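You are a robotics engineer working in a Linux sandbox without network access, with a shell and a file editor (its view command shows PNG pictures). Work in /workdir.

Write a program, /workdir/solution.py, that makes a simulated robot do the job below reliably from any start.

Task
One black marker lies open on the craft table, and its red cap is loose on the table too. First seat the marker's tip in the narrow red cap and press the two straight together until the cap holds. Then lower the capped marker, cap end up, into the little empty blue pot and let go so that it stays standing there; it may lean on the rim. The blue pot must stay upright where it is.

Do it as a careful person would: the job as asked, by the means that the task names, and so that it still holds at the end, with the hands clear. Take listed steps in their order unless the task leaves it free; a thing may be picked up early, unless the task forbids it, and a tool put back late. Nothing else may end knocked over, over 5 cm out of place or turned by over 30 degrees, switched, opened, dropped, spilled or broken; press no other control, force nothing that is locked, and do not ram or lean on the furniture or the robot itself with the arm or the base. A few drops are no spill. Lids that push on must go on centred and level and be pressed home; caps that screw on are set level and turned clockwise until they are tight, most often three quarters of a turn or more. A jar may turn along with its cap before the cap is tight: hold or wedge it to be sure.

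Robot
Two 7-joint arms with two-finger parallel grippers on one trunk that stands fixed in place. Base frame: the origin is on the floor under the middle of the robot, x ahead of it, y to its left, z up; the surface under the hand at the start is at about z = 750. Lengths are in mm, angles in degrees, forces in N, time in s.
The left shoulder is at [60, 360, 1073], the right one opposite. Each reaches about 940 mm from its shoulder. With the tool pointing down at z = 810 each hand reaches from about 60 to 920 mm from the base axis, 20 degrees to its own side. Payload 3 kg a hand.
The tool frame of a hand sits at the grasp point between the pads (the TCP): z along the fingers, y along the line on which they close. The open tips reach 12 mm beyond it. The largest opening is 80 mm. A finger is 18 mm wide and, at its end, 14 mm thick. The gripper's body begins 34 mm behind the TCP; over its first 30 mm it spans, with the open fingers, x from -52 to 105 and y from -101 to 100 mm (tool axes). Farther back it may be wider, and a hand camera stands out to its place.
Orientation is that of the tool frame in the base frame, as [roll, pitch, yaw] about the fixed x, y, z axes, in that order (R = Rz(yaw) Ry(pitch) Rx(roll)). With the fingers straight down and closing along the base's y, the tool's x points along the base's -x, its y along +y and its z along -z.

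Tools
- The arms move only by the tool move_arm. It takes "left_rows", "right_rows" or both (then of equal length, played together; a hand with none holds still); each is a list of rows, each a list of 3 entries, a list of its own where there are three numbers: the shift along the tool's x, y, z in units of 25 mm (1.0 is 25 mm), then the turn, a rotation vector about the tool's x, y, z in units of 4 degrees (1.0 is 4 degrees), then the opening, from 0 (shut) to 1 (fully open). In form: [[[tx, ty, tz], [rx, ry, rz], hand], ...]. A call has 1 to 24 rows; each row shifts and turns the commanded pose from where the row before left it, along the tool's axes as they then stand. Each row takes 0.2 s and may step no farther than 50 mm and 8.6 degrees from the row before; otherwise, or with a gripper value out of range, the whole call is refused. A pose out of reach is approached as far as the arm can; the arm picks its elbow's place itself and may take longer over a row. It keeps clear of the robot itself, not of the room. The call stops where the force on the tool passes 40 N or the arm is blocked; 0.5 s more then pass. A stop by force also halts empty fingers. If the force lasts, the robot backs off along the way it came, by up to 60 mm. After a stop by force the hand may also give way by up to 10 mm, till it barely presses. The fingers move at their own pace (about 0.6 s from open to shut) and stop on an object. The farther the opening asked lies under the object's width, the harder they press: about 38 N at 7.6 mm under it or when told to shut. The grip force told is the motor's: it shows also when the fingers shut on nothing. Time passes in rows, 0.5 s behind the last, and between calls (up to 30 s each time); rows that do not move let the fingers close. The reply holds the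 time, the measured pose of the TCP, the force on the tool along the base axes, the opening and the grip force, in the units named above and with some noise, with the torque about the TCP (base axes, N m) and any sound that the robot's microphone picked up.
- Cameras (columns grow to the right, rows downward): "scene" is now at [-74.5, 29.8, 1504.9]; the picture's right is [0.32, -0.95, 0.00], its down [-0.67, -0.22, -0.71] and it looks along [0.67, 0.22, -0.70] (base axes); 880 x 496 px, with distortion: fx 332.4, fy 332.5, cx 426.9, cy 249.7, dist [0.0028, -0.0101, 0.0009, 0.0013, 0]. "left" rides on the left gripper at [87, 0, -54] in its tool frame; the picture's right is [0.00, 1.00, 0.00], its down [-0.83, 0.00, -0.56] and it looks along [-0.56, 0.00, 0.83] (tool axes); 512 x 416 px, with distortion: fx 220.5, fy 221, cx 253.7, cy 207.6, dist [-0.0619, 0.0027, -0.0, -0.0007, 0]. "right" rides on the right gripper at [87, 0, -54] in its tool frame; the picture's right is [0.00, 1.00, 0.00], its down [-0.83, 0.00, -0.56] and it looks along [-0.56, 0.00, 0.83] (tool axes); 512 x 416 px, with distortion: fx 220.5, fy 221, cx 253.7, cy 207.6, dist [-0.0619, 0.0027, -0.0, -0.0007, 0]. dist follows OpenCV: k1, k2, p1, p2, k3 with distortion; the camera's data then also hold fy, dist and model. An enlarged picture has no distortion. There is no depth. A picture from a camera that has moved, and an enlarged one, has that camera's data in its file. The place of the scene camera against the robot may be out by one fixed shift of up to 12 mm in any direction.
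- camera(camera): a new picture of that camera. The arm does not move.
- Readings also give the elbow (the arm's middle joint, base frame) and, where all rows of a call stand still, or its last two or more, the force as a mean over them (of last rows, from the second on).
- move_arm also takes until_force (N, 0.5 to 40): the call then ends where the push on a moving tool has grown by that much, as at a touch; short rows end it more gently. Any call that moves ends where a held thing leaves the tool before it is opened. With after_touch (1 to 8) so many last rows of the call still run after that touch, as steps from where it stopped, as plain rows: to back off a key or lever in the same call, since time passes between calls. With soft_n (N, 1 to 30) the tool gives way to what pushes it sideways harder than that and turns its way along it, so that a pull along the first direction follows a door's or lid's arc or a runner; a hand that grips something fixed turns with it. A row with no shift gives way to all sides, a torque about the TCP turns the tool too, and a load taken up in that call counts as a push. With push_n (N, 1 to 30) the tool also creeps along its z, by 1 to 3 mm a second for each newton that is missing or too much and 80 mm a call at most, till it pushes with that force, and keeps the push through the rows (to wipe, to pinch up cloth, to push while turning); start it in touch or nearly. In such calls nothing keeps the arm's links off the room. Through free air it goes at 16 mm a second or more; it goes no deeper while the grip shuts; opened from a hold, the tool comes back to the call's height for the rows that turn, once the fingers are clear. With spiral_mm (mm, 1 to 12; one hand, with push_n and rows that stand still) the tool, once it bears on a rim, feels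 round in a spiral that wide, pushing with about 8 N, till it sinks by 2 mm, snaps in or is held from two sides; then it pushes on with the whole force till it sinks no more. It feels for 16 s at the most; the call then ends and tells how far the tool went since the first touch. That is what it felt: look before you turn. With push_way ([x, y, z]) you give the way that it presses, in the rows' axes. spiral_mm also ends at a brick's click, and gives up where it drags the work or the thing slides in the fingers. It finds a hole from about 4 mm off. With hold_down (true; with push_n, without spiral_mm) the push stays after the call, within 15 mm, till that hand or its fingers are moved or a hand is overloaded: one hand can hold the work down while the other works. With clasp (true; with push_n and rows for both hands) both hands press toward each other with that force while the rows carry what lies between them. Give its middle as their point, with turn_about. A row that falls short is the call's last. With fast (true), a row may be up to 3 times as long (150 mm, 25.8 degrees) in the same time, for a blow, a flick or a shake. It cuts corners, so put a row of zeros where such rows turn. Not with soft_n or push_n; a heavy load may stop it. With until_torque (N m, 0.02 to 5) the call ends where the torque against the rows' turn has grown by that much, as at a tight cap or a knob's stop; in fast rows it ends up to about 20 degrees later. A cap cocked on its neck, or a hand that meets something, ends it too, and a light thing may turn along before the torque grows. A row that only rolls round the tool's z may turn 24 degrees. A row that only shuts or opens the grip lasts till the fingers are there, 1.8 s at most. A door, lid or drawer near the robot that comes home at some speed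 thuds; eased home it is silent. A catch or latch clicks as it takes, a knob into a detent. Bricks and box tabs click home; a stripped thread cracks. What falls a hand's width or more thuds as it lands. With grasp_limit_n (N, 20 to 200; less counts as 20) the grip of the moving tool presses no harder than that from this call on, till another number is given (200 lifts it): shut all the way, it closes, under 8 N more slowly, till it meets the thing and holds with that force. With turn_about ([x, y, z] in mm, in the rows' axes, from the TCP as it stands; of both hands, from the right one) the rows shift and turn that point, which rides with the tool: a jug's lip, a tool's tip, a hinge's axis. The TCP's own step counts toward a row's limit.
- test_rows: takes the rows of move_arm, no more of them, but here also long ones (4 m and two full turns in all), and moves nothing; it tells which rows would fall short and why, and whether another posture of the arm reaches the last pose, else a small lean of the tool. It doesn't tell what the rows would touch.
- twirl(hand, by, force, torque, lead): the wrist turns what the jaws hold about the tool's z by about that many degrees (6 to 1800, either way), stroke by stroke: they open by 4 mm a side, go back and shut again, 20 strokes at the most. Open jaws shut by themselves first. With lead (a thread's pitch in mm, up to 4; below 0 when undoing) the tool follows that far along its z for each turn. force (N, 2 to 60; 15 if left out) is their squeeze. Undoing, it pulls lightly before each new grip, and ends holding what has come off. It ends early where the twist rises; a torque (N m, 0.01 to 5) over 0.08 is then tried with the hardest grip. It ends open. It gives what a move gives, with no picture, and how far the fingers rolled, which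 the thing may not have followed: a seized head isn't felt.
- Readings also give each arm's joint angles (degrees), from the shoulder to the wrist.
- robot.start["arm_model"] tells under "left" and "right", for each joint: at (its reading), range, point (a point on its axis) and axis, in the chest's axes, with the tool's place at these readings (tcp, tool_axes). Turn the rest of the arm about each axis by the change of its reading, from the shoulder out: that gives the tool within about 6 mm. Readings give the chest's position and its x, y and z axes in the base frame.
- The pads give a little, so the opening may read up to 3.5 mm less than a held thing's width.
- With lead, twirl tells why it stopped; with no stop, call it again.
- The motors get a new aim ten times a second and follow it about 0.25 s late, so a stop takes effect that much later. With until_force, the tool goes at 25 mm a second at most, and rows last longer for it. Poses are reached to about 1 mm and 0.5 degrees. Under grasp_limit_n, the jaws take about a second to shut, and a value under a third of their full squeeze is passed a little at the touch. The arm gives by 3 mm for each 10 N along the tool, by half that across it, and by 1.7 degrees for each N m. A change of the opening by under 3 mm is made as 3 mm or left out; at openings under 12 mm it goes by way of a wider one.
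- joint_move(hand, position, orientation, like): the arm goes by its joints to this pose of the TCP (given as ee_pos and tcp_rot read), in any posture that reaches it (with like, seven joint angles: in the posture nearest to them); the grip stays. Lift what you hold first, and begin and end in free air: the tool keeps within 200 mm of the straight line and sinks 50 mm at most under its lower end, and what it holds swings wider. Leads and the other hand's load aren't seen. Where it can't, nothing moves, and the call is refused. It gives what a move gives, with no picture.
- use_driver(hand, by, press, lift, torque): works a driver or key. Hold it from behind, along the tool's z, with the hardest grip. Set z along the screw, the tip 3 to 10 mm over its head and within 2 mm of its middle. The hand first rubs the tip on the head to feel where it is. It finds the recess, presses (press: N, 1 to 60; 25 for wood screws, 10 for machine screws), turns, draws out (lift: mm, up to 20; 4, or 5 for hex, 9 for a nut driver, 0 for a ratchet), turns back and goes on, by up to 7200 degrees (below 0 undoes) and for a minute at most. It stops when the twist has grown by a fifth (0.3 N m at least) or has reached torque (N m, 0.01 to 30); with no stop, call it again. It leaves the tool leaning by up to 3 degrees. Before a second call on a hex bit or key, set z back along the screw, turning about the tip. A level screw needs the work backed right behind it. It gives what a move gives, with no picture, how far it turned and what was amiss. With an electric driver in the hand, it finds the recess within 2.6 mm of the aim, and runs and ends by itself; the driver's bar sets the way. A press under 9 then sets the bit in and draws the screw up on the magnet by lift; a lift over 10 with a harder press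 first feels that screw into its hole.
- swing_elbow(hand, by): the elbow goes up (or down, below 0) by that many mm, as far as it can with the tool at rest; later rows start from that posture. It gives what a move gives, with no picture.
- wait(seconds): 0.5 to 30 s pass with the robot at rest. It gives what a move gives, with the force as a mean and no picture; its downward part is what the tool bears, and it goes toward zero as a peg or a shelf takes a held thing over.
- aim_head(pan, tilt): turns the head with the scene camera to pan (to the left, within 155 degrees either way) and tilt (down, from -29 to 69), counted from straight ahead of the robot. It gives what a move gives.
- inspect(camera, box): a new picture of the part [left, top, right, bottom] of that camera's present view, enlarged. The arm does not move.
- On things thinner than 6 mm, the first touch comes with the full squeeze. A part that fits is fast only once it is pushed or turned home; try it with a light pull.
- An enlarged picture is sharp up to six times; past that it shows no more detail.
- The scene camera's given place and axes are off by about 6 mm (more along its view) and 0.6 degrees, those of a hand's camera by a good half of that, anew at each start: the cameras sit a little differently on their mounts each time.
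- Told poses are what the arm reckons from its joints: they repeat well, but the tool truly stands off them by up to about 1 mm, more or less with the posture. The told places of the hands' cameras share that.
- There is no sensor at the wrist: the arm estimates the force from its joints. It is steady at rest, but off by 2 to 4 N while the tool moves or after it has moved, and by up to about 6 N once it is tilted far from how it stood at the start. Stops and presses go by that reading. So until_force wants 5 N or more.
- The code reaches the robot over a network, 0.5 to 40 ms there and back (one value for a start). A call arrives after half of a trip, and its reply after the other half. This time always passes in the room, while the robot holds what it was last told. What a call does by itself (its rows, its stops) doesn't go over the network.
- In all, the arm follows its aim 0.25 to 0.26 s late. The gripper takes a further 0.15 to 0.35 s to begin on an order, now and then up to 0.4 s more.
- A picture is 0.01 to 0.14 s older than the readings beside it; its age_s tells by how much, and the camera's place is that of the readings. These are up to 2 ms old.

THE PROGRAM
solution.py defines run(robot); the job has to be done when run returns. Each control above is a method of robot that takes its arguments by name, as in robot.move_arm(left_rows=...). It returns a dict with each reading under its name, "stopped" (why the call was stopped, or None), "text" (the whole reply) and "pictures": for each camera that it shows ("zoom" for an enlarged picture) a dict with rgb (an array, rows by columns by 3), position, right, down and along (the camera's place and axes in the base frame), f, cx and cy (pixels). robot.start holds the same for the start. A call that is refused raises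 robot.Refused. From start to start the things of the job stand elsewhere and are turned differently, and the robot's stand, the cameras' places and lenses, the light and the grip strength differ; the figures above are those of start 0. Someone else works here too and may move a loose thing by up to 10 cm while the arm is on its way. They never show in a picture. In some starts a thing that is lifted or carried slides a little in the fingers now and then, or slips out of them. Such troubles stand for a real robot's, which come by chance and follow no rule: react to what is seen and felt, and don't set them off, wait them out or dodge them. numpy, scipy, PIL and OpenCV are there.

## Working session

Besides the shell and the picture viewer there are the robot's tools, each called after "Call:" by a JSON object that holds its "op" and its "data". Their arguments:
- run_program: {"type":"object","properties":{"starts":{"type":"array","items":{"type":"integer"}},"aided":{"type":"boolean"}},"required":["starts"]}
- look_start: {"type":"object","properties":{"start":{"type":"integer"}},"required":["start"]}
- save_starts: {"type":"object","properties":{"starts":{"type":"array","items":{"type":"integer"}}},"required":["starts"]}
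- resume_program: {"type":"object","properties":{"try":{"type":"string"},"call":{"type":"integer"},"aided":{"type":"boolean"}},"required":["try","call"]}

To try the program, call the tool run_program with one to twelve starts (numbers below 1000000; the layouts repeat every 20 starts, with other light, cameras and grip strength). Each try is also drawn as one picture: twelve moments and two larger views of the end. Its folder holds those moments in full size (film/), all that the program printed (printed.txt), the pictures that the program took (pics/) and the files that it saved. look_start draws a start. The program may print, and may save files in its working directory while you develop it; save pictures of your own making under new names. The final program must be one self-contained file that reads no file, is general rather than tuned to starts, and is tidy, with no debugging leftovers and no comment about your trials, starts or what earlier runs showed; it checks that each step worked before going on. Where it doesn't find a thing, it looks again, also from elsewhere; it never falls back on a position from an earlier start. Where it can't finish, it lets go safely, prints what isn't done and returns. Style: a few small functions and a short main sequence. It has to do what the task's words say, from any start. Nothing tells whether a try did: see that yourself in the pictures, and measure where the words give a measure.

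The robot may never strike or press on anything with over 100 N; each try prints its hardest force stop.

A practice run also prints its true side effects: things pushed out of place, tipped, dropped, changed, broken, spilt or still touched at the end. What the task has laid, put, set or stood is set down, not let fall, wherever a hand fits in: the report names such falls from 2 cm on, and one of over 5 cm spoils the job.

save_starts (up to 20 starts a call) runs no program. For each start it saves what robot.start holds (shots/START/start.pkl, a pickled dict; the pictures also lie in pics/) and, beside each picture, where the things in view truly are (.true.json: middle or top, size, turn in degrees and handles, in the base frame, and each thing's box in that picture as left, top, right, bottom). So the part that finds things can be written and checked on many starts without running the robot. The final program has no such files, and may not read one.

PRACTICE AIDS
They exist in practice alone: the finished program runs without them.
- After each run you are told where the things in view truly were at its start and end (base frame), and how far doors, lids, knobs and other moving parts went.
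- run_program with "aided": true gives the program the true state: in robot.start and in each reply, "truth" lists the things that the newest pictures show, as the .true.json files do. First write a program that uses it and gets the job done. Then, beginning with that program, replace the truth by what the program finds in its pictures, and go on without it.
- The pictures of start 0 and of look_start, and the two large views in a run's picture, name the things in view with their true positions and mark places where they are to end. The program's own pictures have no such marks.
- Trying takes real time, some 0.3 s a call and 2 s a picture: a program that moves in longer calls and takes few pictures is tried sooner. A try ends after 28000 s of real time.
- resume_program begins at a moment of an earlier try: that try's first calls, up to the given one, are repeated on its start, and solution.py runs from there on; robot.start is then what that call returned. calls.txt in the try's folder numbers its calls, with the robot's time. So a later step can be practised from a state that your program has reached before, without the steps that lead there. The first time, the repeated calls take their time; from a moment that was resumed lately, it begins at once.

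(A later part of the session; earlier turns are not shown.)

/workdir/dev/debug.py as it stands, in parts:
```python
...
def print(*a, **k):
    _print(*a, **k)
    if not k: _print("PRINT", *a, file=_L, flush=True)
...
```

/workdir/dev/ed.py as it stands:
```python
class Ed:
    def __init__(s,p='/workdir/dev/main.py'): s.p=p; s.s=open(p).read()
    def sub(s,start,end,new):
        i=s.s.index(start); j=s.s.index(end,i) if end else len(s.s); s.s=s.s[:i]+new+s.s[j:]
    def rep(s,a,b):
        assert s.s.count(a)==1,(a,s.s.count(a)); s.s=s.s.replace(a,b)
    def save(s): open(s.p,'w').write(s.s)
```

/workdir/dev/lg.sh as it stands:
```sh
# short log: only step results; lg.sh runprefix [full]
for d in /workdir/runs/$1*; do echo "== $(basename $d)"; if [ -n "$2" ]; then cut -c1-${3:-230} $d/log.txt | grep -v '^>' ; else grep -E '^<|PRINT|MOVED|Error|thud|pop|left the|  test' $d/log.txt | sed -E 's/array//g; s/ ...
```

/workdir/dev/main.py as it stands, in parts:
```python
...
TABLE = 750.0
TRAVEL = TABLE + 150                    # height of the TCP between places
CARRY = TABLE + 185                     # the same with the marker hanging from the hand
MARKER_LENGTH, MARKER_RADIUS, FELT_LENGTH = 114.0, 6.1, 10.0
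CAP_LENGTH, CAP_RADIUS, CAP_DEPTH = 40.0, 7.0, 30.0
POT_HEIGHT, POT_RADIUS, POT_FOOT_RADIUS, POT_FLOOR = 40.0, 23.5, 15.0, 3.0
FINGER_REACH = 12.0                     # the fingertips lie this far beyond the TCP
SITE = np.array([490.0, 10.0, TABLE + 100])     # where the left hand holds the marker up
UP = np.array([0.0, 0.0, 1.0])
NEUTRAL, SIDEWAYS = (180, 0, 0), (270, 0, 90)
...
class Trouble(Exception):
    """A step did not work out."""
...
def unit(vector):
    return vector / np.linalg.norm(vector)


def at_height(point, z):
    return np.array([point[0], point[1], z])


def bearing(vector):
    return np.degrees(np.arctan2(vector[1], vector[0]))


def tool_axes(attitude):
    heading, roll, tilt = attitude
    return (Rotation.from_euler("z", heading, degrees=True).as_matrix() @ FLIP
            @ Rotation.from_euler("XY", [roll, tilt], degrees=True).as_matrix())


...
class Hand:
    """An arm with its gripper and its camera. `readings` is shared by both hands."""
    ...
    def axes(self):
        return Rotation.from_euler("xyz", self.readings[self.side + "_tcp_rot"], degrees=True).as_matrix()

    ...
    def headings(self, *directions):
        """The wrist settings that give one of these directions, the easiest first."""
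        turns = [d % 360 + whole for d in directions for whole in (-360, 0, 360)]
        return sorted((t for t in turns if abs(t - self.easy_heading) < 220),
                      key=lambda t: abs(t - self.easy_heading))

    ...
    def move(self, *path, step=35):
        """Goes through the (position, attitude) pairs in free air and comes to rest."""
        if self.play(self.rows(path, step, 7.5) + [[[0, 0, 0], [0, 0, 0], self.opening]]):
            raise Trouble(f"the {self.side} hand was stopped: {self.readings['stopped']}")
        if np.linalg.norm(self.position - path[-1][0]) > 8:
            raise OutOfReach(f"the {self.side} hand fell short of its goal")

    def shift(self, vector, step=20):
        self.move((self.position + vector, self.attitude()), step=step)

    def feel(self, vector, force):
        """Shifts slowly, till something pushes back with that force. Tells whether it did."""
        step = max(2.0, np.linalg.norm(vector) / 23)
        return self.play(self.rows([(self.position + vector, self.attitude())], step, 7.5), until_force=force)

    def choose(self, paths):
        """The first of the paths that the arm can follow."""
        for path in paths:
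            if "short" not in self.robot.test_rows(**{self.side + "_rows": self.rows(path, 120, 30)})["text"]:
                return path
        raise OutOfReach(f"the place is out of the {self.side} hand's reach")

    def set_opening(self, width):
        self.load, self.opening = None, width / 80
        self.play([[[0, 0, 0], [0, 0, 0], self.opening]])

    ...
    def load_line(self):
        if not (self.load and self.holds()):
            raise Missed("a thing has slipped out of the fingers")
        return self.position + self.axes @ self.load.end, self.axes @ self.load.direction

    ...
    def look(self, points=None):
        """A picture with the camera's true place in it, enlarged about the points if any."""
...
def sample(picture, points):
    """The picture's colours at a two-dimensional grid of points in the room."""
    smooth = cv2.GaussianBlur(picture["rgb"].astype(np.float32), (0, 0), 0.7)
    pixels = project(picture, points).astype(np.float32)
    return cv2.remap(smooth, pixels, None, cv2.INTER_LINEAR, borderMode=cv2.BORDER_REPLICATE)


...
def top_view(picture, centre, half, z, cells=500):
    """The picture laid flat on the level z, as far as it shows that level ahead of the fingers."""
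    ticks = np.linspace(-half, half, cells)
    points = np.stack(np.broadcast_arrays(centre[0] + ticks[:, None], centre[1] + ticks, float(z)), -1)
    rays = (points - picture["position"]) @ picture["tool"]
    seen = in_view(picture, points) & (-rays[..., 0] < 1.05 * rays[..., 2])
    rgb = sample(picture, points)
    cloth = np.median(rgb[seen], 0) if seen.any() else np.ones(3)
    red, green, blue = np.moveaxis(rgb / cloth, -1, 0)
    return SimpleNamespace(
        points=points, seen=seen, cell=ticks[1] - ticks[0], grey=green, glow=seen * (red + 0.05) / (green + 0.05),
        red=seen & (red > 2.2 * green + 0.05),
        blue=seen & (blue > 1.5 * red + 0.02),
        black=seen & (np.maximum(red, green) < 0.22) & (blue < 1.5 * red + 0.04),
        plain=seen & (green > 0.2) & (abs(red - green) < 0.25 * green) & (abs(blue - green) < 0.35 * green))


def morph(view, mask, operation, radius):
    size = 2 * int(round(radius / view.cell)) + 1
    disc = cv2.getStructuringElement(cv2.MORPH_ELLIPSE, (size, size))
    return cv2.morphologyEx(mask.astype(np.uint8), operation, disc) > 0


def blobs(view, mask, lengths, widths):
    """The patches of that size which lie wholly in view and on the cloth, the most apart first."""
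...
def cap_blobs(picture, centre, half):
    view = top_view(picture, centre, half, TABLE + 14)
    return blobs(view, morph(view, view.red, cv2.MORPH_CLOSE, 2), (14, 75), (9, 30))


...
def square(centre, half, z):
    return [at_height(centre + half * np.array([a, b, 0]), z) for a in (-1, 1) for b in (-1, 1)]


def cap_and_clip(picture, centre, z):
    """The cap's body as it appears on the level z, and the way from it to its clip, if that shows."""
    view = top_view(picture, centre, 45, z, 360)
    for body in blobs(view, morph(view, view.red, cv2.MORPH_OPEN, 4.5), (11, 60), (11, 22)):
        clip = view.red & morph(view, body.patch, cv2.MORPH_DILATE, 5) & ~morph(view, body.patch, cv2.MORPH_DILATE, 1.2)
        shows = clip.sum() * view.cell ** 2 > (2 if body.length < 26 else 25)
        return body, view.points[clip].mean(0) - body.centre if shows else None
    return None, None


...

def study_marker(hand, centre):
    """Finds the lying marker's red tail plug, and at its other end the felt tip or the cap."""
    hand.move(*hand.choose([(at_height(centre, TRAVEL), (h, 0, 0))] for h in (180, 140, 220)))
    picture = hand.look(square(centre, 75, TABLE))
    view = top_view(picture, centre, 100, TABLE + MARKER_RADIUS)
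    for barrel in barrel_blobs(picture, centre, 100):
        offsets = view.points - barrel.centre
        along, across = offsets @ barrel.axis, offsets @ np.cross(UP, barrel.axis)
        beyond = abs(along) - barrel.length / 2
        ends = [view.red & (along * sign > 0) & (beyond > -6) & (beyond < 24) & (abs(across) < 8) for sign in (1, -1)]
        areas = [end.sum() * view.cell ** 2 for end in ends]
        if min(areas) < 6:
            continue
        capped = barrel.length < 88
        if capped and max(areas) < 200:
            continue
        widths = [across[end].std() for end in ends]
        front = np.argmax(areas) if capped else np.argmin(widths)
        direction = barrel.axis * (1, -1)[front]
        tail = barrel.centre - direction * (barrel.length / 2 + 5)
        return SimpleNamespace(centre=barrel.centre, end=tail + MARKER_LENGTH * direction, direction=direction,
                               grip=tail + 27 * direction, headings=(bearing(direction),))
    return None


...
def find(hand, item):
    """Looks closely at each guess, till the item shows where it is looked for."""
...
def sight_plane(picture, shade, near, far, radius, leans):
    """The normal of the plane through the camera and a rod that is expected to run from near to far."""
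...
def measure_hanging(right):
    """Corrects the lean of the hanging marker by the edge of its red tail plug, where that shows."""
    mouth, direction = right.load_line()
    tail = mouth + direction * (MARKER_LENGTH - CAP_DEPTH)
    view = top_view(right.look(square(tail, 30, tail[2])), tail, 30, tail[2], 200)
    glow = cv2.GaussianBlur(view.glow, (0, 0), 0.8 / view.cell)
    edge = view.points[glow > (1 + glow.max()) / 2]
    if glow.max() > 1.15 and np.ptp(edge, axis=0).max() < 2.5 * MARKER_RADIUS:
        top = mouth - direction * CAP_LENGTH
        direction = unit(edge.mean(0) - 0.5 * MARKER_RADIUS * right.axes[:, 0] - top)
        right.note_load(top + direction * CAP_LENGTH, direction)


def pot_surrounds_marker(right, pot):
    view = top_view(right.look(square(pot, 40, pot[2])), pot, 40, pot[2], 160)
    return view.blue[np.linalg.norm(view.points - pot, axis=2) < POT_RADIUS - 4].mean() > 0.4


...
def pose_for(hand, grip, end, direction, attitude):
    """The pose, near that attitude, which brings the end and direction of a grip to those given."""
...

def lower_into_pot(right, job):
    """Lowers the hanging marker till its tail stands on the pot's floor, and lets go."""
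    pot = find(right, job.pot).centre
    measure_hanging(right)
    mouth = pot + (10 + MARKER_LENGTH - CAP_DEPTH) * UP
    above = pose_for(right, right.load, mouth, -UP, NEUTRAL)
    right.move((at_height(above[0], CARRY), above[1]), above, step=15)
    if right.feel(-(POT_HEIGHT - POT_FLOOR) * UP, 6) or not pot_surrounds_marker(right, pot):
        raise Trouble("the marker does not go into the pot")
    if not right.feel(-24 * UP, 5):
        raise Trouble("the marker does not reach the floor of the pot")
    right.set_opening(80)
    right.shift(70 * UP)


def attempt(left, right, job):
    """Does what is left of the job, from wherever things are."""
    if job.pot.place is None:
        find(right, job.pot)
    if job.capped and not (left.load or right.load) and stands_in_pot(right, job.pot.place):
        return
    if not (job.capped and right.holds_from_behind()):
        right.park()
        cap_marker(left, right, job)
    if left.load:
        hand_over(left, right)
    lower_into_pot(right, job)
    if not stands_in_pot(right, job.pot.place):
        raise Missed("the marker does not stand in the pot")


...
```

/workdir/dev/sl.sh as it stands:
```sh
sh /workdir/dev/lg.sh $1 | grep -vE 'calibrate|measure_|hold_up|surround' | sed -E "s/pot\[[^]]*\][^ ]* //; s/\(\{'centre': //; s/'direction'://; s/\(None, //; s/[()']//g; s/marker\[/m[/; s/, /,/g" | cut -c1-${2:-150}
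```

Call:
{"op": "run_program", "data": {"starts": [12,13,14,15], "aided": true}}

```text
start 12: the program ran to its end; ended at 312 s after 249 calls; force stops 0; side effects: none; picture: runs/015_start12/film.png
truly, at the start (base frame, mm): red marker middle [420.0, 57.0, 756.0], turned 180.0 degrees; painted mini pot middle [607.0, -198.0, 770.0], turned -4.0 degrees; red marker cap middle [418.0, 150.0, 770.0], turned 180.0 degrees; lemon yellow marker cap middle [680.0, 243.0, 838.0], turned -175.0 degrees; grey marker cap middle [693.0, 214.0, 845.0], turned -116.0 degrees; white marker cap middle [688.0, 269.0, 839.0], turned 165.0 degrees; royal blue marker cap middle [716.0, 236.0, 858.0], turned 3.0 degrees; bunny tail middle [654.0, 173.0, 799.0], turned 180.0 degrees; statice sprig middle [641.0, 149.0, 793.0], turned 180.0 degrees; small cotton boll middle [637.0, 159.0, 788.0], turned 180.0 degrees; cotton boll middle [648.0, 187.0, 791.0], turned 180.0 degrees; mint marker cap middle [706.0, 198.0, 842.0], turned -126.0 degrees; lilac marker cap middle [720.0, 224.0, 858.0], turned 160.0 degrees; straw flower middle [670.0, 154.0, 799.0], turned 180.0 degrees; ivory marker cap middle [728.0, 246.0, 857.0], turned 30.0 degrees; pale pink marker cap middle [712.0, 286.0, 840.0], turned 7.0 degrees
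truly, at the end (base frame, mm): red marker middle [479.0, 235.0, 756.0], turned -155.0 degrees; painted mini pot middle [607.0, -198.0, 770.0], turned -4.0 degrees; clay-filled pot middle [679.0, 417.0, 770.0], turned 30.0 degrees; red marker cap middle [511.0, -22.0, 759.0], turned -90.0 degrees; white marker cap middle [688.0, 269.0, 839.0], turned 165.0 degrees; lemon yellow marker cap middle [680.0, 243.0, 838.0], turned -175.0 degrees; pale pink marker cap middle [712.0, 286.0, 840.0], turned 7.0 degrees; petrol marker cap middle [733.0, 295.0, 839.0], turned 38.0 degrees; glitter tube middle [730.0, 347.0, 758.0], turned -167.0 degrees; steel dish middle [729.0, 348.0, 756.0], turned 180.0 degrees; cotton boll middle [648.0, 187.0, 791.0], turned 180.0 degrees; grey marker cap middle [693.0, 214.0, 845.0], turned -116.0 degrees; petrol marker middle [717.0, 272.0, 802.0], turned 38.0 degrees; clay-filled pot middle [753.0, 432.0, 770.0], turned -40.0 degrees; pale pink marker middle [706.0, 259.0, 802.0], turned 7.0 degrees; royal blue marker cap middle [716.0, 236.0, 858.0], turned 3.0 degrees
Trouble: a thing has slipped out of the fingers.
Trouble: the right hand has missed the cap.
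Trouble: the right hand has missed the cap.
Trouble: the right hand has missed the cap.
Trouble: the right hand has missed the cap.
Trouble: the right hand has missed the cap.
Trouble: the right hand has missed the cap.
Trouble: the right hand has missed the cap.
Trouble: the right hand has missed the cap.
Trouble: the right hand has missed the cap.
Trouble: the right hand has missed the cap.
Trouble: the right hand has missed the cap.
Not done: the marker is not in the pot and its cap is not on.

start 13: the program ran to its end; ended at 335 s after 242 calls; force stops 0; side effects: none; picture: runs/015_start13/film.png
truly, at the start (base frame, mm): red marker middle [470.0, 57.0, 756.0], turned 180.0 degrees; painted mini pot middle [701.0, -167.0, 770.0], turned -35.0 degrees; lemon yellow marker cap middle [730.0, 243.0, 838.0], turned -175.0 degrees; white marker cap middle [738.0, 269.0, 839.0], turned 165.0 degrees; grey marker cap middle [743.0, 214.0, 845.0], turned -116.0 degrees; royal blue marker cap middle [766.0, 236.0, 858.0], turned 3.0 degrees; lilac marker cap middle [770.0, 224.0, 858.0], turned 160.0 degrees; pale pink marker cap middle [762.0, 286.0, 840.0], turned 7.0 degrees; ivory marker cap middle [778.0, 246.0, 857.0], turned 30.0 degrees; mint marker cap middle [756.0, 198.0, 842.0], turned -126.0 degrees; bunny tail middle [704.0, 173.0, 799.0], turned 180.0 degrees; petrol marker cap middle [783.0, 295.0, 839.0], turned 38.0 degrees; cotton boll middle [698.0, 187.0, 791.0], turned 180.0 degrees; violet marker cap middle [791.0, 227.0, 849.0], turned -38.0 degrees; salmon marker cap middle [791.0, 211.0, 848.0], turned -87.0 degrees; statice sprig middle [691.0, 149.0, 793.0], turned 180.0 degrees
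truly, at the end (base frame, mm): red marker middle [478.0, 145.0, 756.0], turned -155.0 degrees; painted mini pot middle [701.0, -167.0, 770.0], turned -35.0 degrees; red marker cap middle [481.0, -45.0, 756.0], turned -7.0 degrees; clay-filled pot middle [729.0, 417.0, 770.0], turned 30.0 degrees; clay-filled pot middle [750.0, 492.0, 770.0], turned 180.0 degrees; white marker cap middle [738.0, 269.0, 839.0], turned 165.0 degrees; lemon yellow marker cap middle [730.0, 243.0, 838.0], turned -175.0 degrees; pale pink marker cap middle [762.0, 286.0, 840.0], turned 7.0 degrees; cotton boll middle [698.0, 187.0, 791.0], turned 180.0 degrees; petrol marker cap middle [783.0, 295.0, 839.0], turned 38.0 degrees; grey marker cap middle [743.0, 214.0, 845.0], turned -116.0 degrees; glitter tube middle [780.0, 347.0, 758.0], turned -167.0 degrees; pale pink marker middle [756.0, 259.0, 802.0], turned 7.0 degrees; steel dish middle [779.0, 348.0, 756.0], turned 180.0 degrees; petrol marker middle [767.0, 272.0, 802.0], turned 38.0 degrees; royal blue marker cap middle [766.0, 236.0, 858.0], turned 3.0 degrees
Trouble: a thing has slipped out of the fingers.
Trouble: the right hand has missed the cap.
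Trouble: the right hand has missed the cap.
Trouble: the right hand has missed the cap.
Trouble: the right hand has missed the cap.
Trouble: the right hand has missed the cap.
Trouble: the right hand has missed the cap.
Trouble: the right hand has missed the cap.
Trouble: the right hand has missed the cap.
Trouble: the right hand has missed the cap.
Trouble: the right hand has missed the cap.
Trouble: the right hand has missed the cap.
Not done: the marker is not in the pot and its cap is not on.

start 14: the program ran to its end; ended at 621 s after 508 calls; force stops 0; side effects: painted pot tipped; painted pot was pushed out of place; picture: runs/015_start14/film.png
truly, at the start (base frame, mm): red marker middle [420.0, 57.0, 756.0], turned 180.0 degrees; painted mini pot middle [494.0, -168.0, 770.0], turned -54.0 degrees; royal blue marker cap middle [716.0, 236.0, 858.0], turned 3.0 degrees; lilac marker cap middle [720.0, 224.0, 858.0], turned 160.0 degrees; lemon yellow marker cap middle [680.0, 243.0, 838.0], turned -175.0 degrees; grey marker cap middle [693.0, 214.0, 845.0], turned -116.0 degrees; ivory marker cap middle [728.0, 246.0, 857.0], turned 30.0 degrees; white marker cap middle [688.0, 269.0, 839.0], turned 165.0 degrees; mint marker cap middle [706.0, 198.0, 842.0], turned -126.0 degrees; pale pink marker cap middle [712.0, 286.0, 840.0], turned 7.0 degrees; violet marker cap middle [741.0, 227.0, 849.0], turned -38.0 degrees; salmon marker cap middle [741.0, 211.0, 848.0], turned -87.0 degrees; petrol marker cap middle [733.0, 295.0, 839.0], turned 38.0 degrees; grass green marker cap middle [765.0, 264.0, 857.0], turned 144.0 degrees; lime marker cap middle [763.0, 231.0, 850.0], turned -23.0 degrees; golden yellow marker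 cap middle [758.0, 196.0, 847.0], turned -67.0 degrees
truly, at the end (base frame, mm): red marker middle [422.0, -197.0, 760.0], turned -64.0 degrees; painted mini pot middle [468.0, -179.0, 768.0], turned -62.0 degrees; red marker cap middle [380.0, -217.0, 757.0], turned 117.0 degrees; clay-filled pot middle [679.0, 417.0, 770.0], turned 30.0 degrees; clay-filled pot middle [700.0, 492.0, 770.0], turned 180.0 degrees; white marker cap middle [688.0, 269.0, 839.0], turned 165.0 degrees; lemon yellow marker cap middle [680.0, 243.0, 838.0], turned -175.0 degrees; pale pink marker cap middle [712.0, 286.0, 840.0], turned 7.0 degrees; petrol marker cap middle [733.0, 295.0, 839.0], turned 38.0 degrees; glitter tube middle [730.0, 347.0, 758.0], turned -167.0 degrees; steel dish middle [729.0, 348.0, 756.0], turned 180.0 degrees; cotton boll middle [648.0, 187.0, 791.0], turned 180.0 degrees; grey marker cap middle [693.0, 214.0, 845.0], turned -116.0 degrees; petrol marker middle [717.0, 272.0, 802.0], turned 38.0 degrees; clay-filled pot middle [753.0, 432.0, 770.0], turned -40.0 degrees; royal blue marker cap middle [716.0, 236.0, 858.0], turned 3.0 degrees
Trouble: the marker does not stand in the pot.
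Trouble: the marker is nowhere to be seen.
Trouble: the place is out of the right hand's reach.
Trouble: the marker is nowhere to be seen.
Trouble: the place is out of the right hand's reach.
Trouble: the marker is nowhere to be seen.
Trouble: the marker is nowhere to be seen.
Trouble: the place is out of the right hand's reach.
Trouble: the place is out of the right hand's reach.
Trouble: the marker is nowhere to be seen.
Trouble: the place is out of the right hand's reach.
Trouble: the place is out of the right hand's reach.
Not done: the marker is not in the pot.

start 15: the program ran to its end; ended at 114 s after 86 calls; force stops 0; side effects: none; picture: runs/015_start15/film.png
truly, at the start (base frame, mm): red marker middle [420.0, 107.0, 756.0], turned -180.0 degrees; painted mini pot middle [501.0, -251.0, 770.0], turned 90.0 degrees; grey marker cap middle [693.0, 264.0, 845.0], turned -116.0 degrees; lemon yellow marker cap middle [680.0, 293.0, 838.0], turned -175.0 degrees; royal blue marker cap middle [715.0, 286.0, 858.0], turned 3.0 degrees; mint marker cap middle [706.0, 248.0, 842.0], turned -126.0 degrees; statice sprig middle [641.0, 199.0, 793.0], turned 180.0 degrees; lilac marker cap middle [719.0, 274.0, 858.0], turned 160.0 degrees; bunny tail middle [654.0, 223.0, 799.0], turned -180.0 degrees; white marker cap middle [687.0, 319.0, 839.0], turned 165.0 degrees; small cotton boll middle [637.0, 209.0, 788.0], turned 180.0 degrees; straw flower middle [670.0, 204.0, 799.0], turned -180.0 degrees; red marker cap middle [418.0, 200.0, 770.0], turned 180.0 degrees; seed head middle [656.0, 196.0, 794.0], turned 180.0 degrees; cotton boll middle [648.0, 238.0, 791.0], turned -180.0 degrees; ivory marker cap middle [728.0,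 297.0, 857.0], turned 30.0 degrees
truly, at the end (base frame, mm): red marker middle [503.0, -230.0, 802.0], turned -3.0 degrees; painted mini pot middle [501.0, -251.0, 770.0], turned 90.0 degrees; red marker cap middle [504.0, -204.0, 842.0], turned 175.0 degrees; clay-filled pot middle [678.0, 468.0, 770.0], turned 30.0 degrees; white marker cap middle [687.0, 319.0, 839.0], turned 165.0 degrees; lemon yellow marker cap middle [680.0, 293.0, 838.0], turned -175.0 degrees; pale pink marker cap middle [711.0, 336.0, 840.0], turned 7.0 degrees; cotton boll middle [648.0, 238.0, 791.0], turned -180.0 degrees; grey marker cap middle [693.0, 264.0, 845.0], turned -116.0 degrees; petrol marker cap middle [733.0, 345.0, 839.0], turned 38.0 degrees; royal blue marker cap middle [715.0, 286.0, 858.0], turned 3.0 degrees; bunny tail middle [654.0, 223.0, 799.0], turned -180.0 degrees; small cotton boll middle [637.0, 209.0, 788.0], turned 180.0 degrees; paper blossom middle [675.0, 241.0, 793.0], turned 180.0 degrees; white marker middle [700.0, 293.0, 801.0], turned 165.0 degrees; ivory marker cap middle [728.0, 297.0, 857.0], turned 30.0 degrees
The capped marker stands in the blue pot.
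```

```bash
cd /workdir; sh dev/lg.sh 015_start14 full 260 | sed -n '/hand_over/,/withdraw/p' | head -24 | sed -E 's/array//g; s/ +/ /g'; sh dev/lg.sh 015_start12 full 200 | sed -n '/FAULT/,$p' | sed -n '8,36p' | sed -E 's/array//g; s/ +/ /g'
```

```text
< hand_over (None, 'marker[489, 0, 877]y5t0 pot[494, -168, 770]y-54t0 cap[487, 0, 924]y179t0')
 #71 t99.4 r n5 uf [495.9, -121.7, 935.3] [-179.7, -0.3, -179.9] F [-0.7, -0.6, -0.9] w 45.1 14.1 g 36.9 q [ 7 3 22 137 -2 40 30] 
 pic #72 [20] right
< study_pot ({'centre': ([ 495.3, -166.4, 790. ])}, 'marker[494, -122, 877]y6t1 pot[494, -168, 770]y-54t0 cap[493, -122, 924]y180t1')
 PRINT FAULT >measure_hanging right (0, 0, 7)
 pic #73 [21] right
< measure_hanging (([ 1.2, 1.9, 32.1]), ([ 0.6, 0.3, 57.3]), 'base', ([ 494.5, -120. , 903.2]), ([ -0.9, -0. , -57.3]), 'marker[494, -122, 877]y6t1 pot[494, -168, 770]y-54t0 cap[493, -122, 924]y180t1')
 #74 t101.4 r n7 uf [495.8, -167.9, 916.9] [180.0, 0.8, -179.8] F [0.0, 0.1, -0.2] w 45.1 14.1 g 36.8 q [ 4 2 20 142 -2 35 25] 
 #75 t105.7 r n19 uf6 [496.7, -168.1, 880.5] [180.0, 0.8, -179.8] F [-0.1, -0.6, 0.3] w 45.1 14.1 g 37.0 q [ 4 8 19 142 -6 30 28] 
 pic #76 [22] right
< pot_surrounds_marker (np.True_, 'marker[496, -169, 822]y6t0 pot[494, -168, 770]y-54t0 cap[494, -169, 869]y180t0')
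 #77 t108.2 r n13 uf5 [497.3, -167.7, 868.6] [180.0, 0.8, -179.8] F [-0.9, -2.0, 0.4] w 45.1 14.1 g 37.3 q [ 5 10 18 142 -7 28 29] stopped in row 10 (right hand): the force on the tool changed by as much as
 !! MOVED #78 painted mini pot [494.0, -168.0, 770.0] -54.0 -> [470.0, -182.0, 769.0] -61.0
 #78 t110.0 r n1 uf [496.9, -168.4, 867.7] [180.0, 0.8, -179.8] F [-0.5, -1.8, -0.9] w 45.1 79.9 g 0.0 q [ 5 10 18 142 -7 28 29] 
 !! MOVED #79 red marker [427.0, -206.0, 760.0] -58.0 -> [422.0, -197.0, 760.0] -64.0
 !! MOVED #79 painted mini pot [470.0, -182.0, 769.0] -61.0 -> [468.0, -179.0, 768.0] -62.0
 !! MOVED #79 red marker cap [385.0, -227.0, 760.0] 123.0 -> [380.0, -217.0, 757.0] 117.0
 #79 t111.5 r n5 uf [496.1, -168.2, 938.6] [180.0, 0.8, -179.8] F [-1.0, -1.0, -1.6] w 45.1 79.9 g 0.1 q [ 4 -1 20 141 0 38 24] 
< lower_into_pot (None, 'marker[422, -197, 760]y-64t92 pot[468, -179, 768]y-62t73 cap[380, -217, 757]y117t92')
 #80 t112.6 r n3 uf [496.0, -211.5, 949.8] [-179.8, 0.0, 179.9] F [-1.2, 0.4, -1.5] w 45.1 79.9 g 0.1 q [ 2 -4 17 143 2 41 18] 
 pic #81 [23] right
< stands_in_pot (False, 'marker[422, -197, 760]y-64t92 pot[468, -179, 768]y-62t73 cap[380, -217, 757]y117t92')
PRINT Trouble: the marker does not stand in the pot.
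 #82 t114.0 r n4 uf [495.7, -211.2, 1000.1] [-179.8, 0.0, 179.9] F [-1.2, -0.3, -0.9] w 45.1 79.9 g 0.1 q [ 3 -10 16 141 3 49 16] 
< hold_up (None, 'marker[489, 2, 880]y-1t0 pot[607, -198, 770]y-4t0 cap[511, -21, 759]y-90t90')
 #61 t84.5 r n10 uf [489.1, -52.6, 969.2] [-179.8, 0.0, 179.7] F [1.5, -1.2, 0.5] w 11.5 0.0 g 22.8 q [ 11 5 25 130 -3 46 38] 
PRINT Trouble: a thing has slipped out of the fingers.
 #62 t85.9 r n4 uf [488.7, -53.0, 1019.4] [-179.8, 0.0, 179.7] F [-0.1, -1.7, -1.2] w 11.5 0.0 g 22.6 q [ 11 0 25 127 0 54 36] 
 #63 t88.2 r n8 uf [480.6, -240.4, 900.3] [179.9, -0.1, -179.6] F [1.5, -0.7, -0.1] w 11.5 0.0 g 23.0 q [ 2 -1 14 149 1 32 15] 
 #64 t89.5 l n4 uf [488.9, 9.8, 900.8] [-7.4, -89.7, 97.5] F [0.6, -1.7, 1.0] w 11.5 0.0 g 29.3 q [-14 33 34 132 100 69 15] 
 #65 t92.8 l n14 uf [451.4, 429.8, 900.2] [1.6, -89.8, 88.2] F [-1.2, 0.8, 1.8] w 11.5 0.0 g 29.4 q [-44 30 6 127 53 102 20] 
< withdraw (None, 'marker[452, 423, 929]y-2t0 pot[607, -198, 770]y-4t0 cap[511, -21, 759]y-90t90')
 #66 t93.7 r n2 uf [480.5, -240.0, 899.9] [179.9, -0.1, 179.9] F [1.0, -2.2, 0.2] w 11.5 0.0 g 23.3 q [ 2 -1 14 149 1 32 16] 
 pic #67 [16] left
< wears_cap (np.False_, 'marker[452, 423, 929]y-2t0 pot[607, -198, 770]y-4t0 cap[511, -21, 759]y-90t90')
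 #68 t94.7 l n2 uf [450.4, 429.8, 900.4] [151.9, -89.8, -62.1] F [-1.1, 0.3, 0.5] w 11.5 0.0 g 29.3 q [-44 30 6 127 53 101 20] 
 #69 t96.4 r n6 uf [499.1, -240.3, 1050.3] [180.0, -0.1, 179.9] F [0.5, -1.7, -1.2] w 11.5 0.0 g 22.4 q [ -1 -15 16 138 5 57 12] 
 pic #70 [17] right
 #72 t98.7 r n9 uf [596.0, -25.2, 898.7] [-179.5, 0.1, 179.8] F [1.7, -1.5, 0.1] w 11.5 0.0 g 22.9 q [ 13 28 20 108 -14 46 41] 
 pic #73 [18] right
< study_cap ({'centre': ([502.4, -21.3, 790. ]), 'direction': ([-0., -0., -1.])}, 'marker[451, 423, 929]y-2t0 pot[607, -198, 770]y-4t0 cap[511, -21, 759]y-90t90')
 #75 t99.7 r n2 uf [587.7, -21.5, 900.0] [179.7, -0.1, -179.6] F [1.8, -1.6, -0.1] w 11.5 0.0 g 22.3 q [ 13 27 21 110 -13 45 40] 
 pic #76 [19] right
< study_cap ({'centre': ([519.2, -20.8, 790. ]), 'direction': ([-0., -0., -1.])}, 'marker[451, 422, 929]y-2t0 pot[607, -198, 770]y-4t0 cap[511, -21, 759]y-90t90')
 #78 t100.7 r n2 uf [604.9, -20.4, 899.9] [-179.9, 0.0, 179.8] F [0.6, -1.7, 1.2] w 11.5 0.0 g 22.8 q [ 14 29 20 106 -14 47 41] 
 pic #79 [20] right
< study_cap ({'centre': ([504.7, -20.7, 790. ]), 'direction': ([-0., -0., -1.])}, 'marker[451, 422, 929]y-2t0 pot[607, -198, 770]y-4t0 cap[511, -21, 759]y-90t90')
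 #80 t102.6 r n7 uf [459.6, 59.9, 1000.0] [-179.9, 0.1, 179.8] F [0.5, -2.1, 0.3] w 11.5 0.0 g 22.7 q [ 20 11 27 117 -6 54 51] 
 pic #81 [21] right
 #83 t104.6 r n7 uf [595.9, -17.8, 899.5] [179.8, -0.1, 179.9] F [1.1, -0.2, -0.6] w 11.5 0.0 g 22.5 q [ 13 29 21 107 -14 46 41] 
 pic #84 [22] right
< study_cap ({'centre': ([502.6, -20.2, 790. ]), 'direction': ([-0., -0., -1.])}, 'marker[451, 422, 929]y-2t0 pot[607, -198, 770]y-4t0 cap[511, -21, 759]y-90t90')
 #86 t106.0 r n1 uf [596.1, -17.8, 899.6] [179.8, -0.1, 180.0] F [1.2, -0.2, -0.4] w 11.5 33.8 g 0.0 q [ 13 29 21 107 -14 46 41] 
```

```bash
cd /workdir
cat > /tmp/t.py <<'E'
import sys,pickle,glob,re; sys.path.insert(0,'/workdir/dev')
from main import *
np.set_printoptions(precision=1,suppress=True)
ims=[]
for f in sorted(glob.glob('/workdir/runs/015_start1[23]/pics.pkl')):
    P=pickle.load(open(f,'rb'))
    Z=[p for p in P[16:] if p['side']=='right' and p['pts'] is not None]
    for p in Z[:4]:
        c=np.array(p['truth']['red marker cap']['centre']); 
        v=top_view(p,c,40,757,200)
        im=np.clip(sample(p,v.points)*1.5,0,255).astype(np.uint8)[...,::-1]
        ims.append(np.vstack([im,np.dstack([v.red*255]*3).astype(np.uint8),np.dstack([np.clip((v.glow-0.8)*80,0,255)]*3).astype(np.uint8)]))
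    print(p['truth']['red marker cap'])
cv2.imwrite('/tmp/m.png',np.hstack(ims))
E
python3 /tmp/t.py; sh dev/sl.sh 015_start13 | sed -n '10,18p'
```

```text
{'name': 'red marker cap', 'centre': [511.0, -21.0, 759.0], 'size': [18.0, 14.0, 40.0], 'yaw': -90.0, 'tilt': 90, 'foot_top_z': [750.0, 768.0]}
{'name': 'red marker cap', 'centre': [481.0, -45.0, 756.0], 'size': [18.0, 14.0, 40.0], 'yaw': -7.0, 'tilt': 90, 'foot_top_z': [745.0, 767.0]}
PRINT Trouble: a thing has slipped out of the fingers.
< withdraw m[449,421,928]y-6t0 cap[481,-45,756]y-7t90
< wears_cap False,m[449,421,928]y-6t0 cap[481,-45,756]y-7t90
< study_cap [478.5,-51.9,790. ], [-0.,-0.,-1.]},m[450,421,929]y-6t0 cap[481,-45,756]y-7t90
PRINT Trouble: the right hand has missed the cap.
< withdraw m[450,422,929]y-6t0 cap[481,-45,756]y-7t90
< wears_cap False,m[450,421,929]y-6t0 cap[481,-45,756]y-7t90
< study_cap [477.5,-53.2,790. ], [-0.,-0.,-1.]},m[450,421,928]y-6t1 cap[481,-45,756]y-7t90
PRINT Trouble: the right hand has missed the cap.
```

View /tmp/m.png

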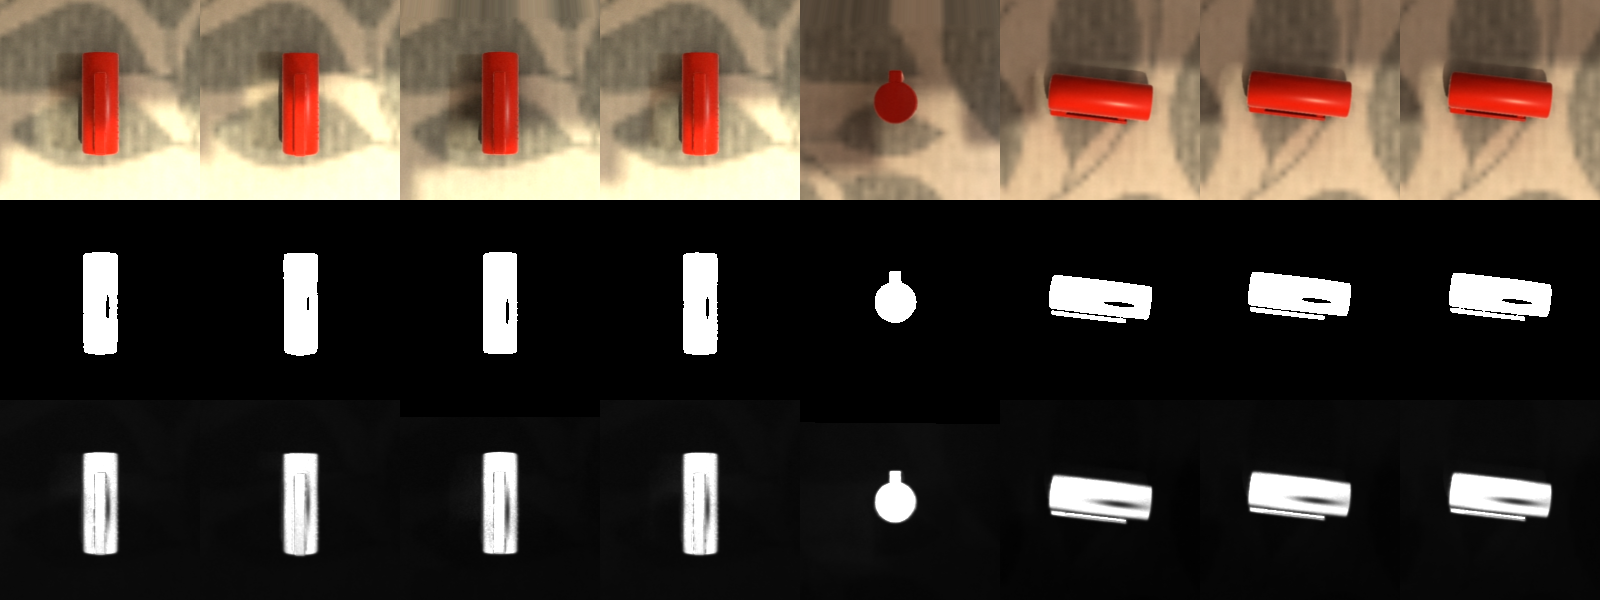

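```bash
cd /workdir && grep -h "< pot_surrounds" runs/01[2345]*/log.txt | python3 -c "
import sys,re,numpy as np
for l in sys.stdin:
    m=[np.array(eval(x)) for x in re.findall(r'\[[-\d, ]+\]',l)]
    print((m[0]-m[1])[:2],m[0][2],end=' | ')
"; cd dev && python3 - <<'E'
from ed import Ed
e=Ed()
e.rep('''    return SimpleNamespace(
        points=points, seen=seen,''','''    view = SimpleNamespace(
        points=points, seen=seen,''')
e.rep('''(abs(blue - green) < 0.35 * green))
''','''(abs(blue - green) < 0.35 * green))
    view.red |= morph(view, view.red, cv2.MORPH_CLOSE, 3) & (view.glow > 1.2)      # glare makes red pale
    return view
''')
e.rep('return blobs(view, morph(view, view.red, cv2.MORPH_CLOSE, 2), (14, 75), (9, 30))','return blobs(view, view.red, (14, 75), (9, 30))')
e.sub('def cap_and_clip(','def study_marker(','''def standing_cap(picture, centre):
    """The cap's round top, to be gripped on either side of its clip."""
    view = top_view(picture, centre, 45, TABLE + CAP_LENGTH, 360)
    for top in blobs(view, morph(view, view.red, cv2.MORPH_OPEN, 4.5), (11, 24), (11, 22)):
        clip = view.red & morph(view, top.patch, cv2.MORPH_DILATE, 5) & ~morph(view, top.patch, cv2.MORPH_DILATE, 1.2)
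        turn = bearing(view.points[clip].mean(0) - top.centre) if clip.any() else 180
        return SimpleNamespace(centre=top.centre, end=at_height(top.centre, TABLE), direction=-UP,
                               grip=top.centre - 8 * UP, headings=(turn, turn + 180))
    return None


def lying_cap(picture, centre):
    """The cap on its side. Its mouth is the end before which the lines of the clip stop."""
    view = top_view(picture, centre, 45, TABLE + CAP_RADIUS, 360)
    for body in blobs(view, view.red, (CAP_LENGTH - 5, CAP_LENGTH + 6), (11, 22)):
        ends = [body.centre + sign * 18 * body.axis for sign in (-1, 1)]
        normal = sight_plane(picture, redness, *ends, CAP_RADIUS, np.arange(-0.15, 0.15, 0.004))
        side = np.cross(UP, body.axis)
        ends = [end + side * (normal @ (picture["position"] - end)) / (normal @ side) for end in ends]
        middle, axis = np.mean(ends, 0), unit(ends[1] - ends[0])
        across = np.arange(-13, 13, 0.1)

        def lines(start):
            rgb = sample(picture, middle + np.linspace(start - 2, start + 2, 30)[:, None, None] * axis
                         + across[:, None] * side).mean(0)
            profile = (rgb[:, 0] - rgb[:, 1]) / np.median(rgb[:, 0])
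            return gaussian_filter1d(profile, 2, order=1)[abs(abs(across) - CAP_RADIUS) > 1.2]

        direction = axis * max((-1, 1), key=lambda sign: np.std(lines(15.5 * sign) - lines(8.5 * sign)))
        return SimpleNamespace(centre=middle, end=middle + direction * CAP_LENGTH / 2, direction=direction,
                               grip=middle - 9 * direction, headings=(bearing(direction),))
    return None


def study_cap(hand, centre):
    """Looks at the cap from straight above: whether it stands or lies, and how it is turned."""
    lens = hand.lens["position"] * [1, 1, 0]
    hand.move(*hand.choose([(at_height(centre - tool_axes((h, 0, 0)) @ lens, TRAVEL), (h, 0, 0))]
                           for h in (180, 140, 220, 100, 260)))
    picture = hand.look(square(centre, 35, TABLE + 20))
    return lying_cap(picture, centre) or standing_cap(picture, centre)


''')
e.sub('def lower_into_pot(','def attempt(','''def leaning_path(right, foot, lean):
    """Poses that lean the marker over to the pot's rim, while its tail crosses to the opposite wall."""
    path = []
    for share, lift in [(share, 4) for share in np.linspace(0, 1, 7)] + [(1, 1)]:
        attitude = (180, 0, share * lean)
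        direction = tool_axes(attitude)[:, 2]
        tail = foot + lift * UP + [-share * np.sign(lean) * TAIL_TRAVEL, 0, 0]
        path.append(pose_for(right, right.load, tail - HANG * direction, direction, attitude))
    return path


def lower_into_pot(right, job):
    """Lowers the hanging marker onto the pot's floor, leans it on the rim, and lets go.

    Left to topple onto the rim by itself, it could knock the light pot over.
    """
    pot = find(right, job.pot).centre
    measure_hanging(right)
    above = pose_for(right, right.load, pot + (HANG + 10) * UP, -UP, NEUTRAL)
    right.move((at_height(above[0], CARRY), above[1]), above, step=15)
    if right.feel(-(POT_HEIGHT - POT_FLOOR) * UP, 6) or not pot_surrounds_marker(right, pot):
        raise Trouble("the marker does not go into the pot")
    if not right.feel(-24 * UP, 5):
        raise Trouble("the marker does not reach the floor of the pot")
    foot = at_height(pot, right.load_line()[0][2] - HANG)
    right.move(*right.choose(leaning_path(right, foot, lean) for lean in (-LEAN, LEAN)), step=5)
    right.set_opening(50)
    right.shift(-70 * right.axes[:, 2])


''')
e.rep("tail = mouth + direction * (MARKER_LENGTH - CAP_DEPTH)\n","tail = mouth + direction * HANG\n")
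e.rep('''FINGER_REACH =''','''HANG = MARKER_LENGTH - CAP_DEPTH         # from the mouth of the fitted cap to the marker's tail
LEAN, TAIL_TRAVEL = 30.0, 10.0          # how a marker comes to rest in the pot, very nearly
FINGER_REACH =''')
e.save()
E
cat > /tmp/t.py <<'E'
import sys,pickle,glob,re; sys.path.insert(0,'/workdir/dev')
import main
from main import *
np.set_printoptions(precision=2,suppress=True)
_std=np.std
def std(x): print('%.4f'%_std(x),end=' '); return _std(x)
np.std=std
for f in sorted(glob.glob('/workdir/runs/015_start1[23]/pics.pkl')):
    P=pickle.load(open(f,'rb'))
    Z=[p for p in P[16:] if p['side']=='right' and p['pts'] is not None]
    for p in Z[:6]:
        c=np.mean(p['pts'],0); o=lying_cap(p,c) or standing_cap(p,c)
        print(o and (o.centre,o.direction),p['truth']['red marker cap']['centre'])
E
echo; python3 /tmp/t.py
```

```text
[ 1 -1] 824 | [0 0] 821 | [ 0 -1] 824 | [1 0] 823 | [0 0] 822 | [1 0] 822 | [ 3 -2] 823 | [-1 -1] 825 | [-2 -1] 825 | [ 0 -1] 823 | [2 0] 822 | [ 2 -1] 822 | [2 0] 820 | 
0.0055 0.0061 (array([512.41, -20.78, 757.  ]), array([-1., -0.,  0.])) [511.0, -21.0, 759.0]
0.0022 0.0050 (array([512.69, -20.62, 757.  ]), array([-1., -0.,  0.])) [511.0, -21.0, 759.0]
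0.0063 0.0062 (array([512.18, -20.83, 757.  ]), array([ 1.,  0., -0.])) [511.0, -21.0, 759.0]
0.0045 0.0060 (array([512.48, -20.78, 757.  ]), array([-1.,  0.,  0.])) [511.0, -21.0, 759.0]
0.0034 0.0056 (array([512.89, -21.92, 757.  ]), array([-1.,  0.,  0.])) [511.0, -22.0, 759.0]
0.0029 0.0050 (array([512.67, -21.84, 757.  ]), array([-1., -0.,  0.])) [511.0, -22.0, 759.0]
(array([469.32, 149.47, 790.  ]), array([-0., -0., -1.])) [468.0, 150.0, 770.0]
0.0091 0.0141 (array([479.75, -44.79, 757.  ]), array([0.13, 0.99, 0.  ])) [481.0, -45.0, 756.0]
0.0100 0.0148 (array([478.45, -45.15, 757.  ]), array([0.13, 0.99, 0.  ])) [481.0, -45.0, 756.0]
0.0093 0.0143 (array([478.87, -44.86, 757.  ]), array([0.13, 0.99, 0.  ])) [481.0, -45.0, 756.0]
0.0109 0.0154 (array([478.49, -44.74, 757.  ]), array([0.12, 0.99, 0.  ])) [481.0, -45.0, 756.0]
0.0113 0.0153 (array([478.82, -45.06, 757.  ]), array([0.12, 0.99, 0.  ])) [481.0, -45.0, 756.0]
```

```bash
cd /workdir && cat > /tmp/t.py <<'E'
import sys,pickle,glob,re; sys.path.insert(0,'/workdir/dev')
from main import *
ims=[]
for f,k in (('12',(0,1,2)),('13',(1,2))):
    P=pickle.load(open(f'/workdir/runs/015_start{f}/pics.pkl','rb'))
    Z=[p for p in P[16:] if p['side']=='right' and p['pts'] is not None]
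    for i in k:
        p=Z[i]; o=lying_cap(p,np.mean(p['pts'],0)); side=np.cross(UP,o.direction)
        im=sample(p,o.centre+np.arange(-24,24,0.08)[:,None,None]*o.direction+np.arange(-13,13,0.08)[:,None]*side)
        ims.append(np.clip(im*1.3,0,255).astype(np.uint8)[...,::-1])
cv2.imwrite('/tmp/m.png',np.hstack(ims))
E
python3 /tmp/t.py
```

```text
(no output)
```

View /tmp/m.png

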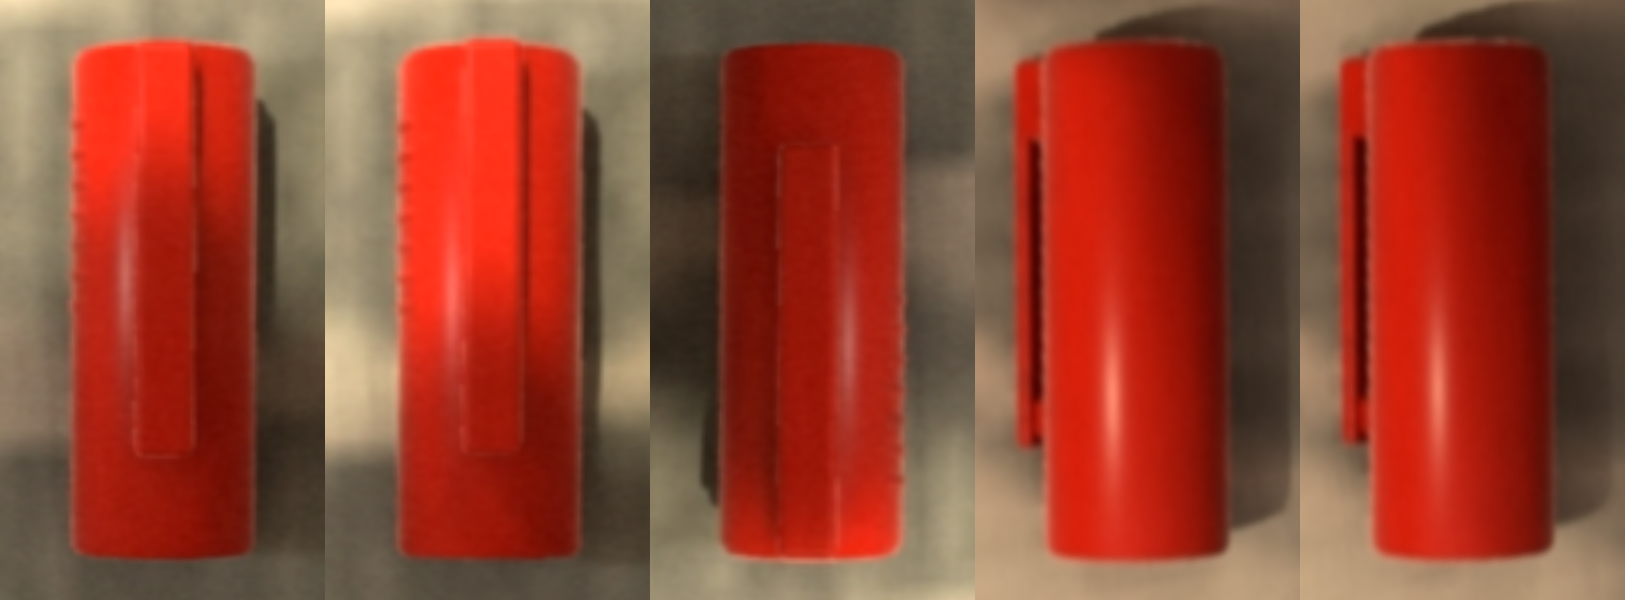

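```bash
cd /workdir && grep -n "" runs/015_start12/calls.txt | sed -n '68,76p' | cut -c1-120; cat > dev/exp.py <<'E'

def run(robot):
    readings = dict(robot.start)
    import pickle
    st = dict(robot.start); st["pictures"] = {"right": robot.camera(camera="right")["pictures"]["right"]}
    robot.start["pictures"] = st["pictures"]
    right = Hand(robot, readings, "right", (480, -240, 0), 235, ())
    right.set_opening(80)
    c = np.array([CX, CY, 757.]); axis = np.array(AX)
    P = []
    h = right.headings(bearing(axis) + 90, bearing(axis) - 90)[0]
    for s in (-150, 150):
        right.move((at_height(c + s * axis, TRAVEL), (h, 0, 0)))
        P.append(right.look(square(c, 25, 757)))
    for h in right.headings(bearing(axis), bearing(axis) + 180)[:2]:
        right.move((at_height(c + 80 * tool_axes((h, 0, 0))[:, 0], TRAVEL), (h, 0, 0)))
        P.append(right.look(square(c, 25, 757)))
    pickle.dump(P, open("pics.pkl", "wb"))
E
(cat dev/main.py; echo "CX, CY, AX = 512, -21, [1., 0, 0]"; cat dev/exp.py) > solution.py
```

```text
68:68 94.7 s move_arm
69:69 96.4 s move_arm
70:70 96.4 s camera
71:71 96.4 s test_rows
72:72 98.7 s move_arm
73:73 98.7 s inspect
74:74 98.8 s test_rows
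75:75 99.7 s move_arm
76:76 99.7 s inspect
```

Call:
{"op": "resume_program", "data": {"try": "015_start12", "call": 72}}

```text
start 12: the program ran to its end; ended at 115 s after 11 calls; force stops 0; side effects: marker red is still touched; picture: runs/016_start12/film.png
truly, at the start (base frame, mm): red marker middle [420.0, 57.0, 756.0], turned 180.0 degrees; painted mini pot middle [607.0, -198.0, 770.0], turned -4.0 degrees; red marker cap middle [418.0, 150.0, 770.0], turned 180.0 degrees; lemon yellow marker cap middle [680.0, 243.0, 838.0], turned -175.0 degrees; grey marker cap middle [693.0, 214.0, 845.0], turned -116.0 degrees; white marker cap middle [688.0, 269.0, 839.0], turned 165.0 degrees; royal blue marker cap middle [716.0, 236.0, 858.0], turned 3.0 degrees; bunny tail middle [654.0, 173.0, 799.0], turned 180.0 degrees; statice sprig middle [641.0, 149.0, 793.0], turned 180.0 degrees; small cotton boll middle [637.0, 159.0, 788.0], turned 180.0 degrees; cotton boll middle [648.0, 187.0, 791.0], turned 180.0 degrees; mint marker cap middle [706.0, 198.0, 842.0], turned -126.0 degrees; lilac marker cap middle [720.0, 224.0, 858.0], turned 160.0 degrees; straw flower middle [670.0, 154.0, 799.0], turned 180.0 degrees; ivory marker cap middle [728.0, 246.0, 857.0], turned 30.0 degrees; pale pink marker cap middle [712.0, 286.0, 840.0], turned 7.0 degrees
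truly, at the end (base frame, mm): red marker middle [451.0, 423.0, 929.0], turned -2.0 degrees; painted mini pot middle [607.0, -198.0, 770.0], turned -4.0 degrees; red marker cap middle [511.0, -21.0, 759.0], turned -90.0 degrees; statice sprig middle [641.0, 149.0, 793.0], turned 180.0 degrees; seed head middle [656.0, 146.0, 794.0], turned 180.0 degrees; straw flower middle [670.0, 154.0, 799.0], turned 180.0 degrees; small cotton boll middle [637.0, 159.0, 788.0], turned 180.0 degrees; flat-back gem middle [639.0, 133.0, 752.0], turned 180.0 degrees; bunny tail middle [654.0, 173.0, 799.0], turned 180.0 degrees; berry sprig middle [677.0, 165.0, 795.0], turned 180.0 degrees; dried flower pot middle [662.0, 162.0, 770.0], turned 180.0 degrees; cotton boll middle [648.0, 187.0, 791.0], turned 180.0 degrees; mint marker cap middle [706.0, 198.0, 842.0], turned -126.0 degrees; paper blossom middle [675.0, 191.0, 793.0], turned 180.0 degrees; grey marker cap middle [693.0, 214.0, 845.0], turned -116.0 degrees; clay-filled pot middle [679.0, 417.0, 770.0], turned 30.0 degrees
```

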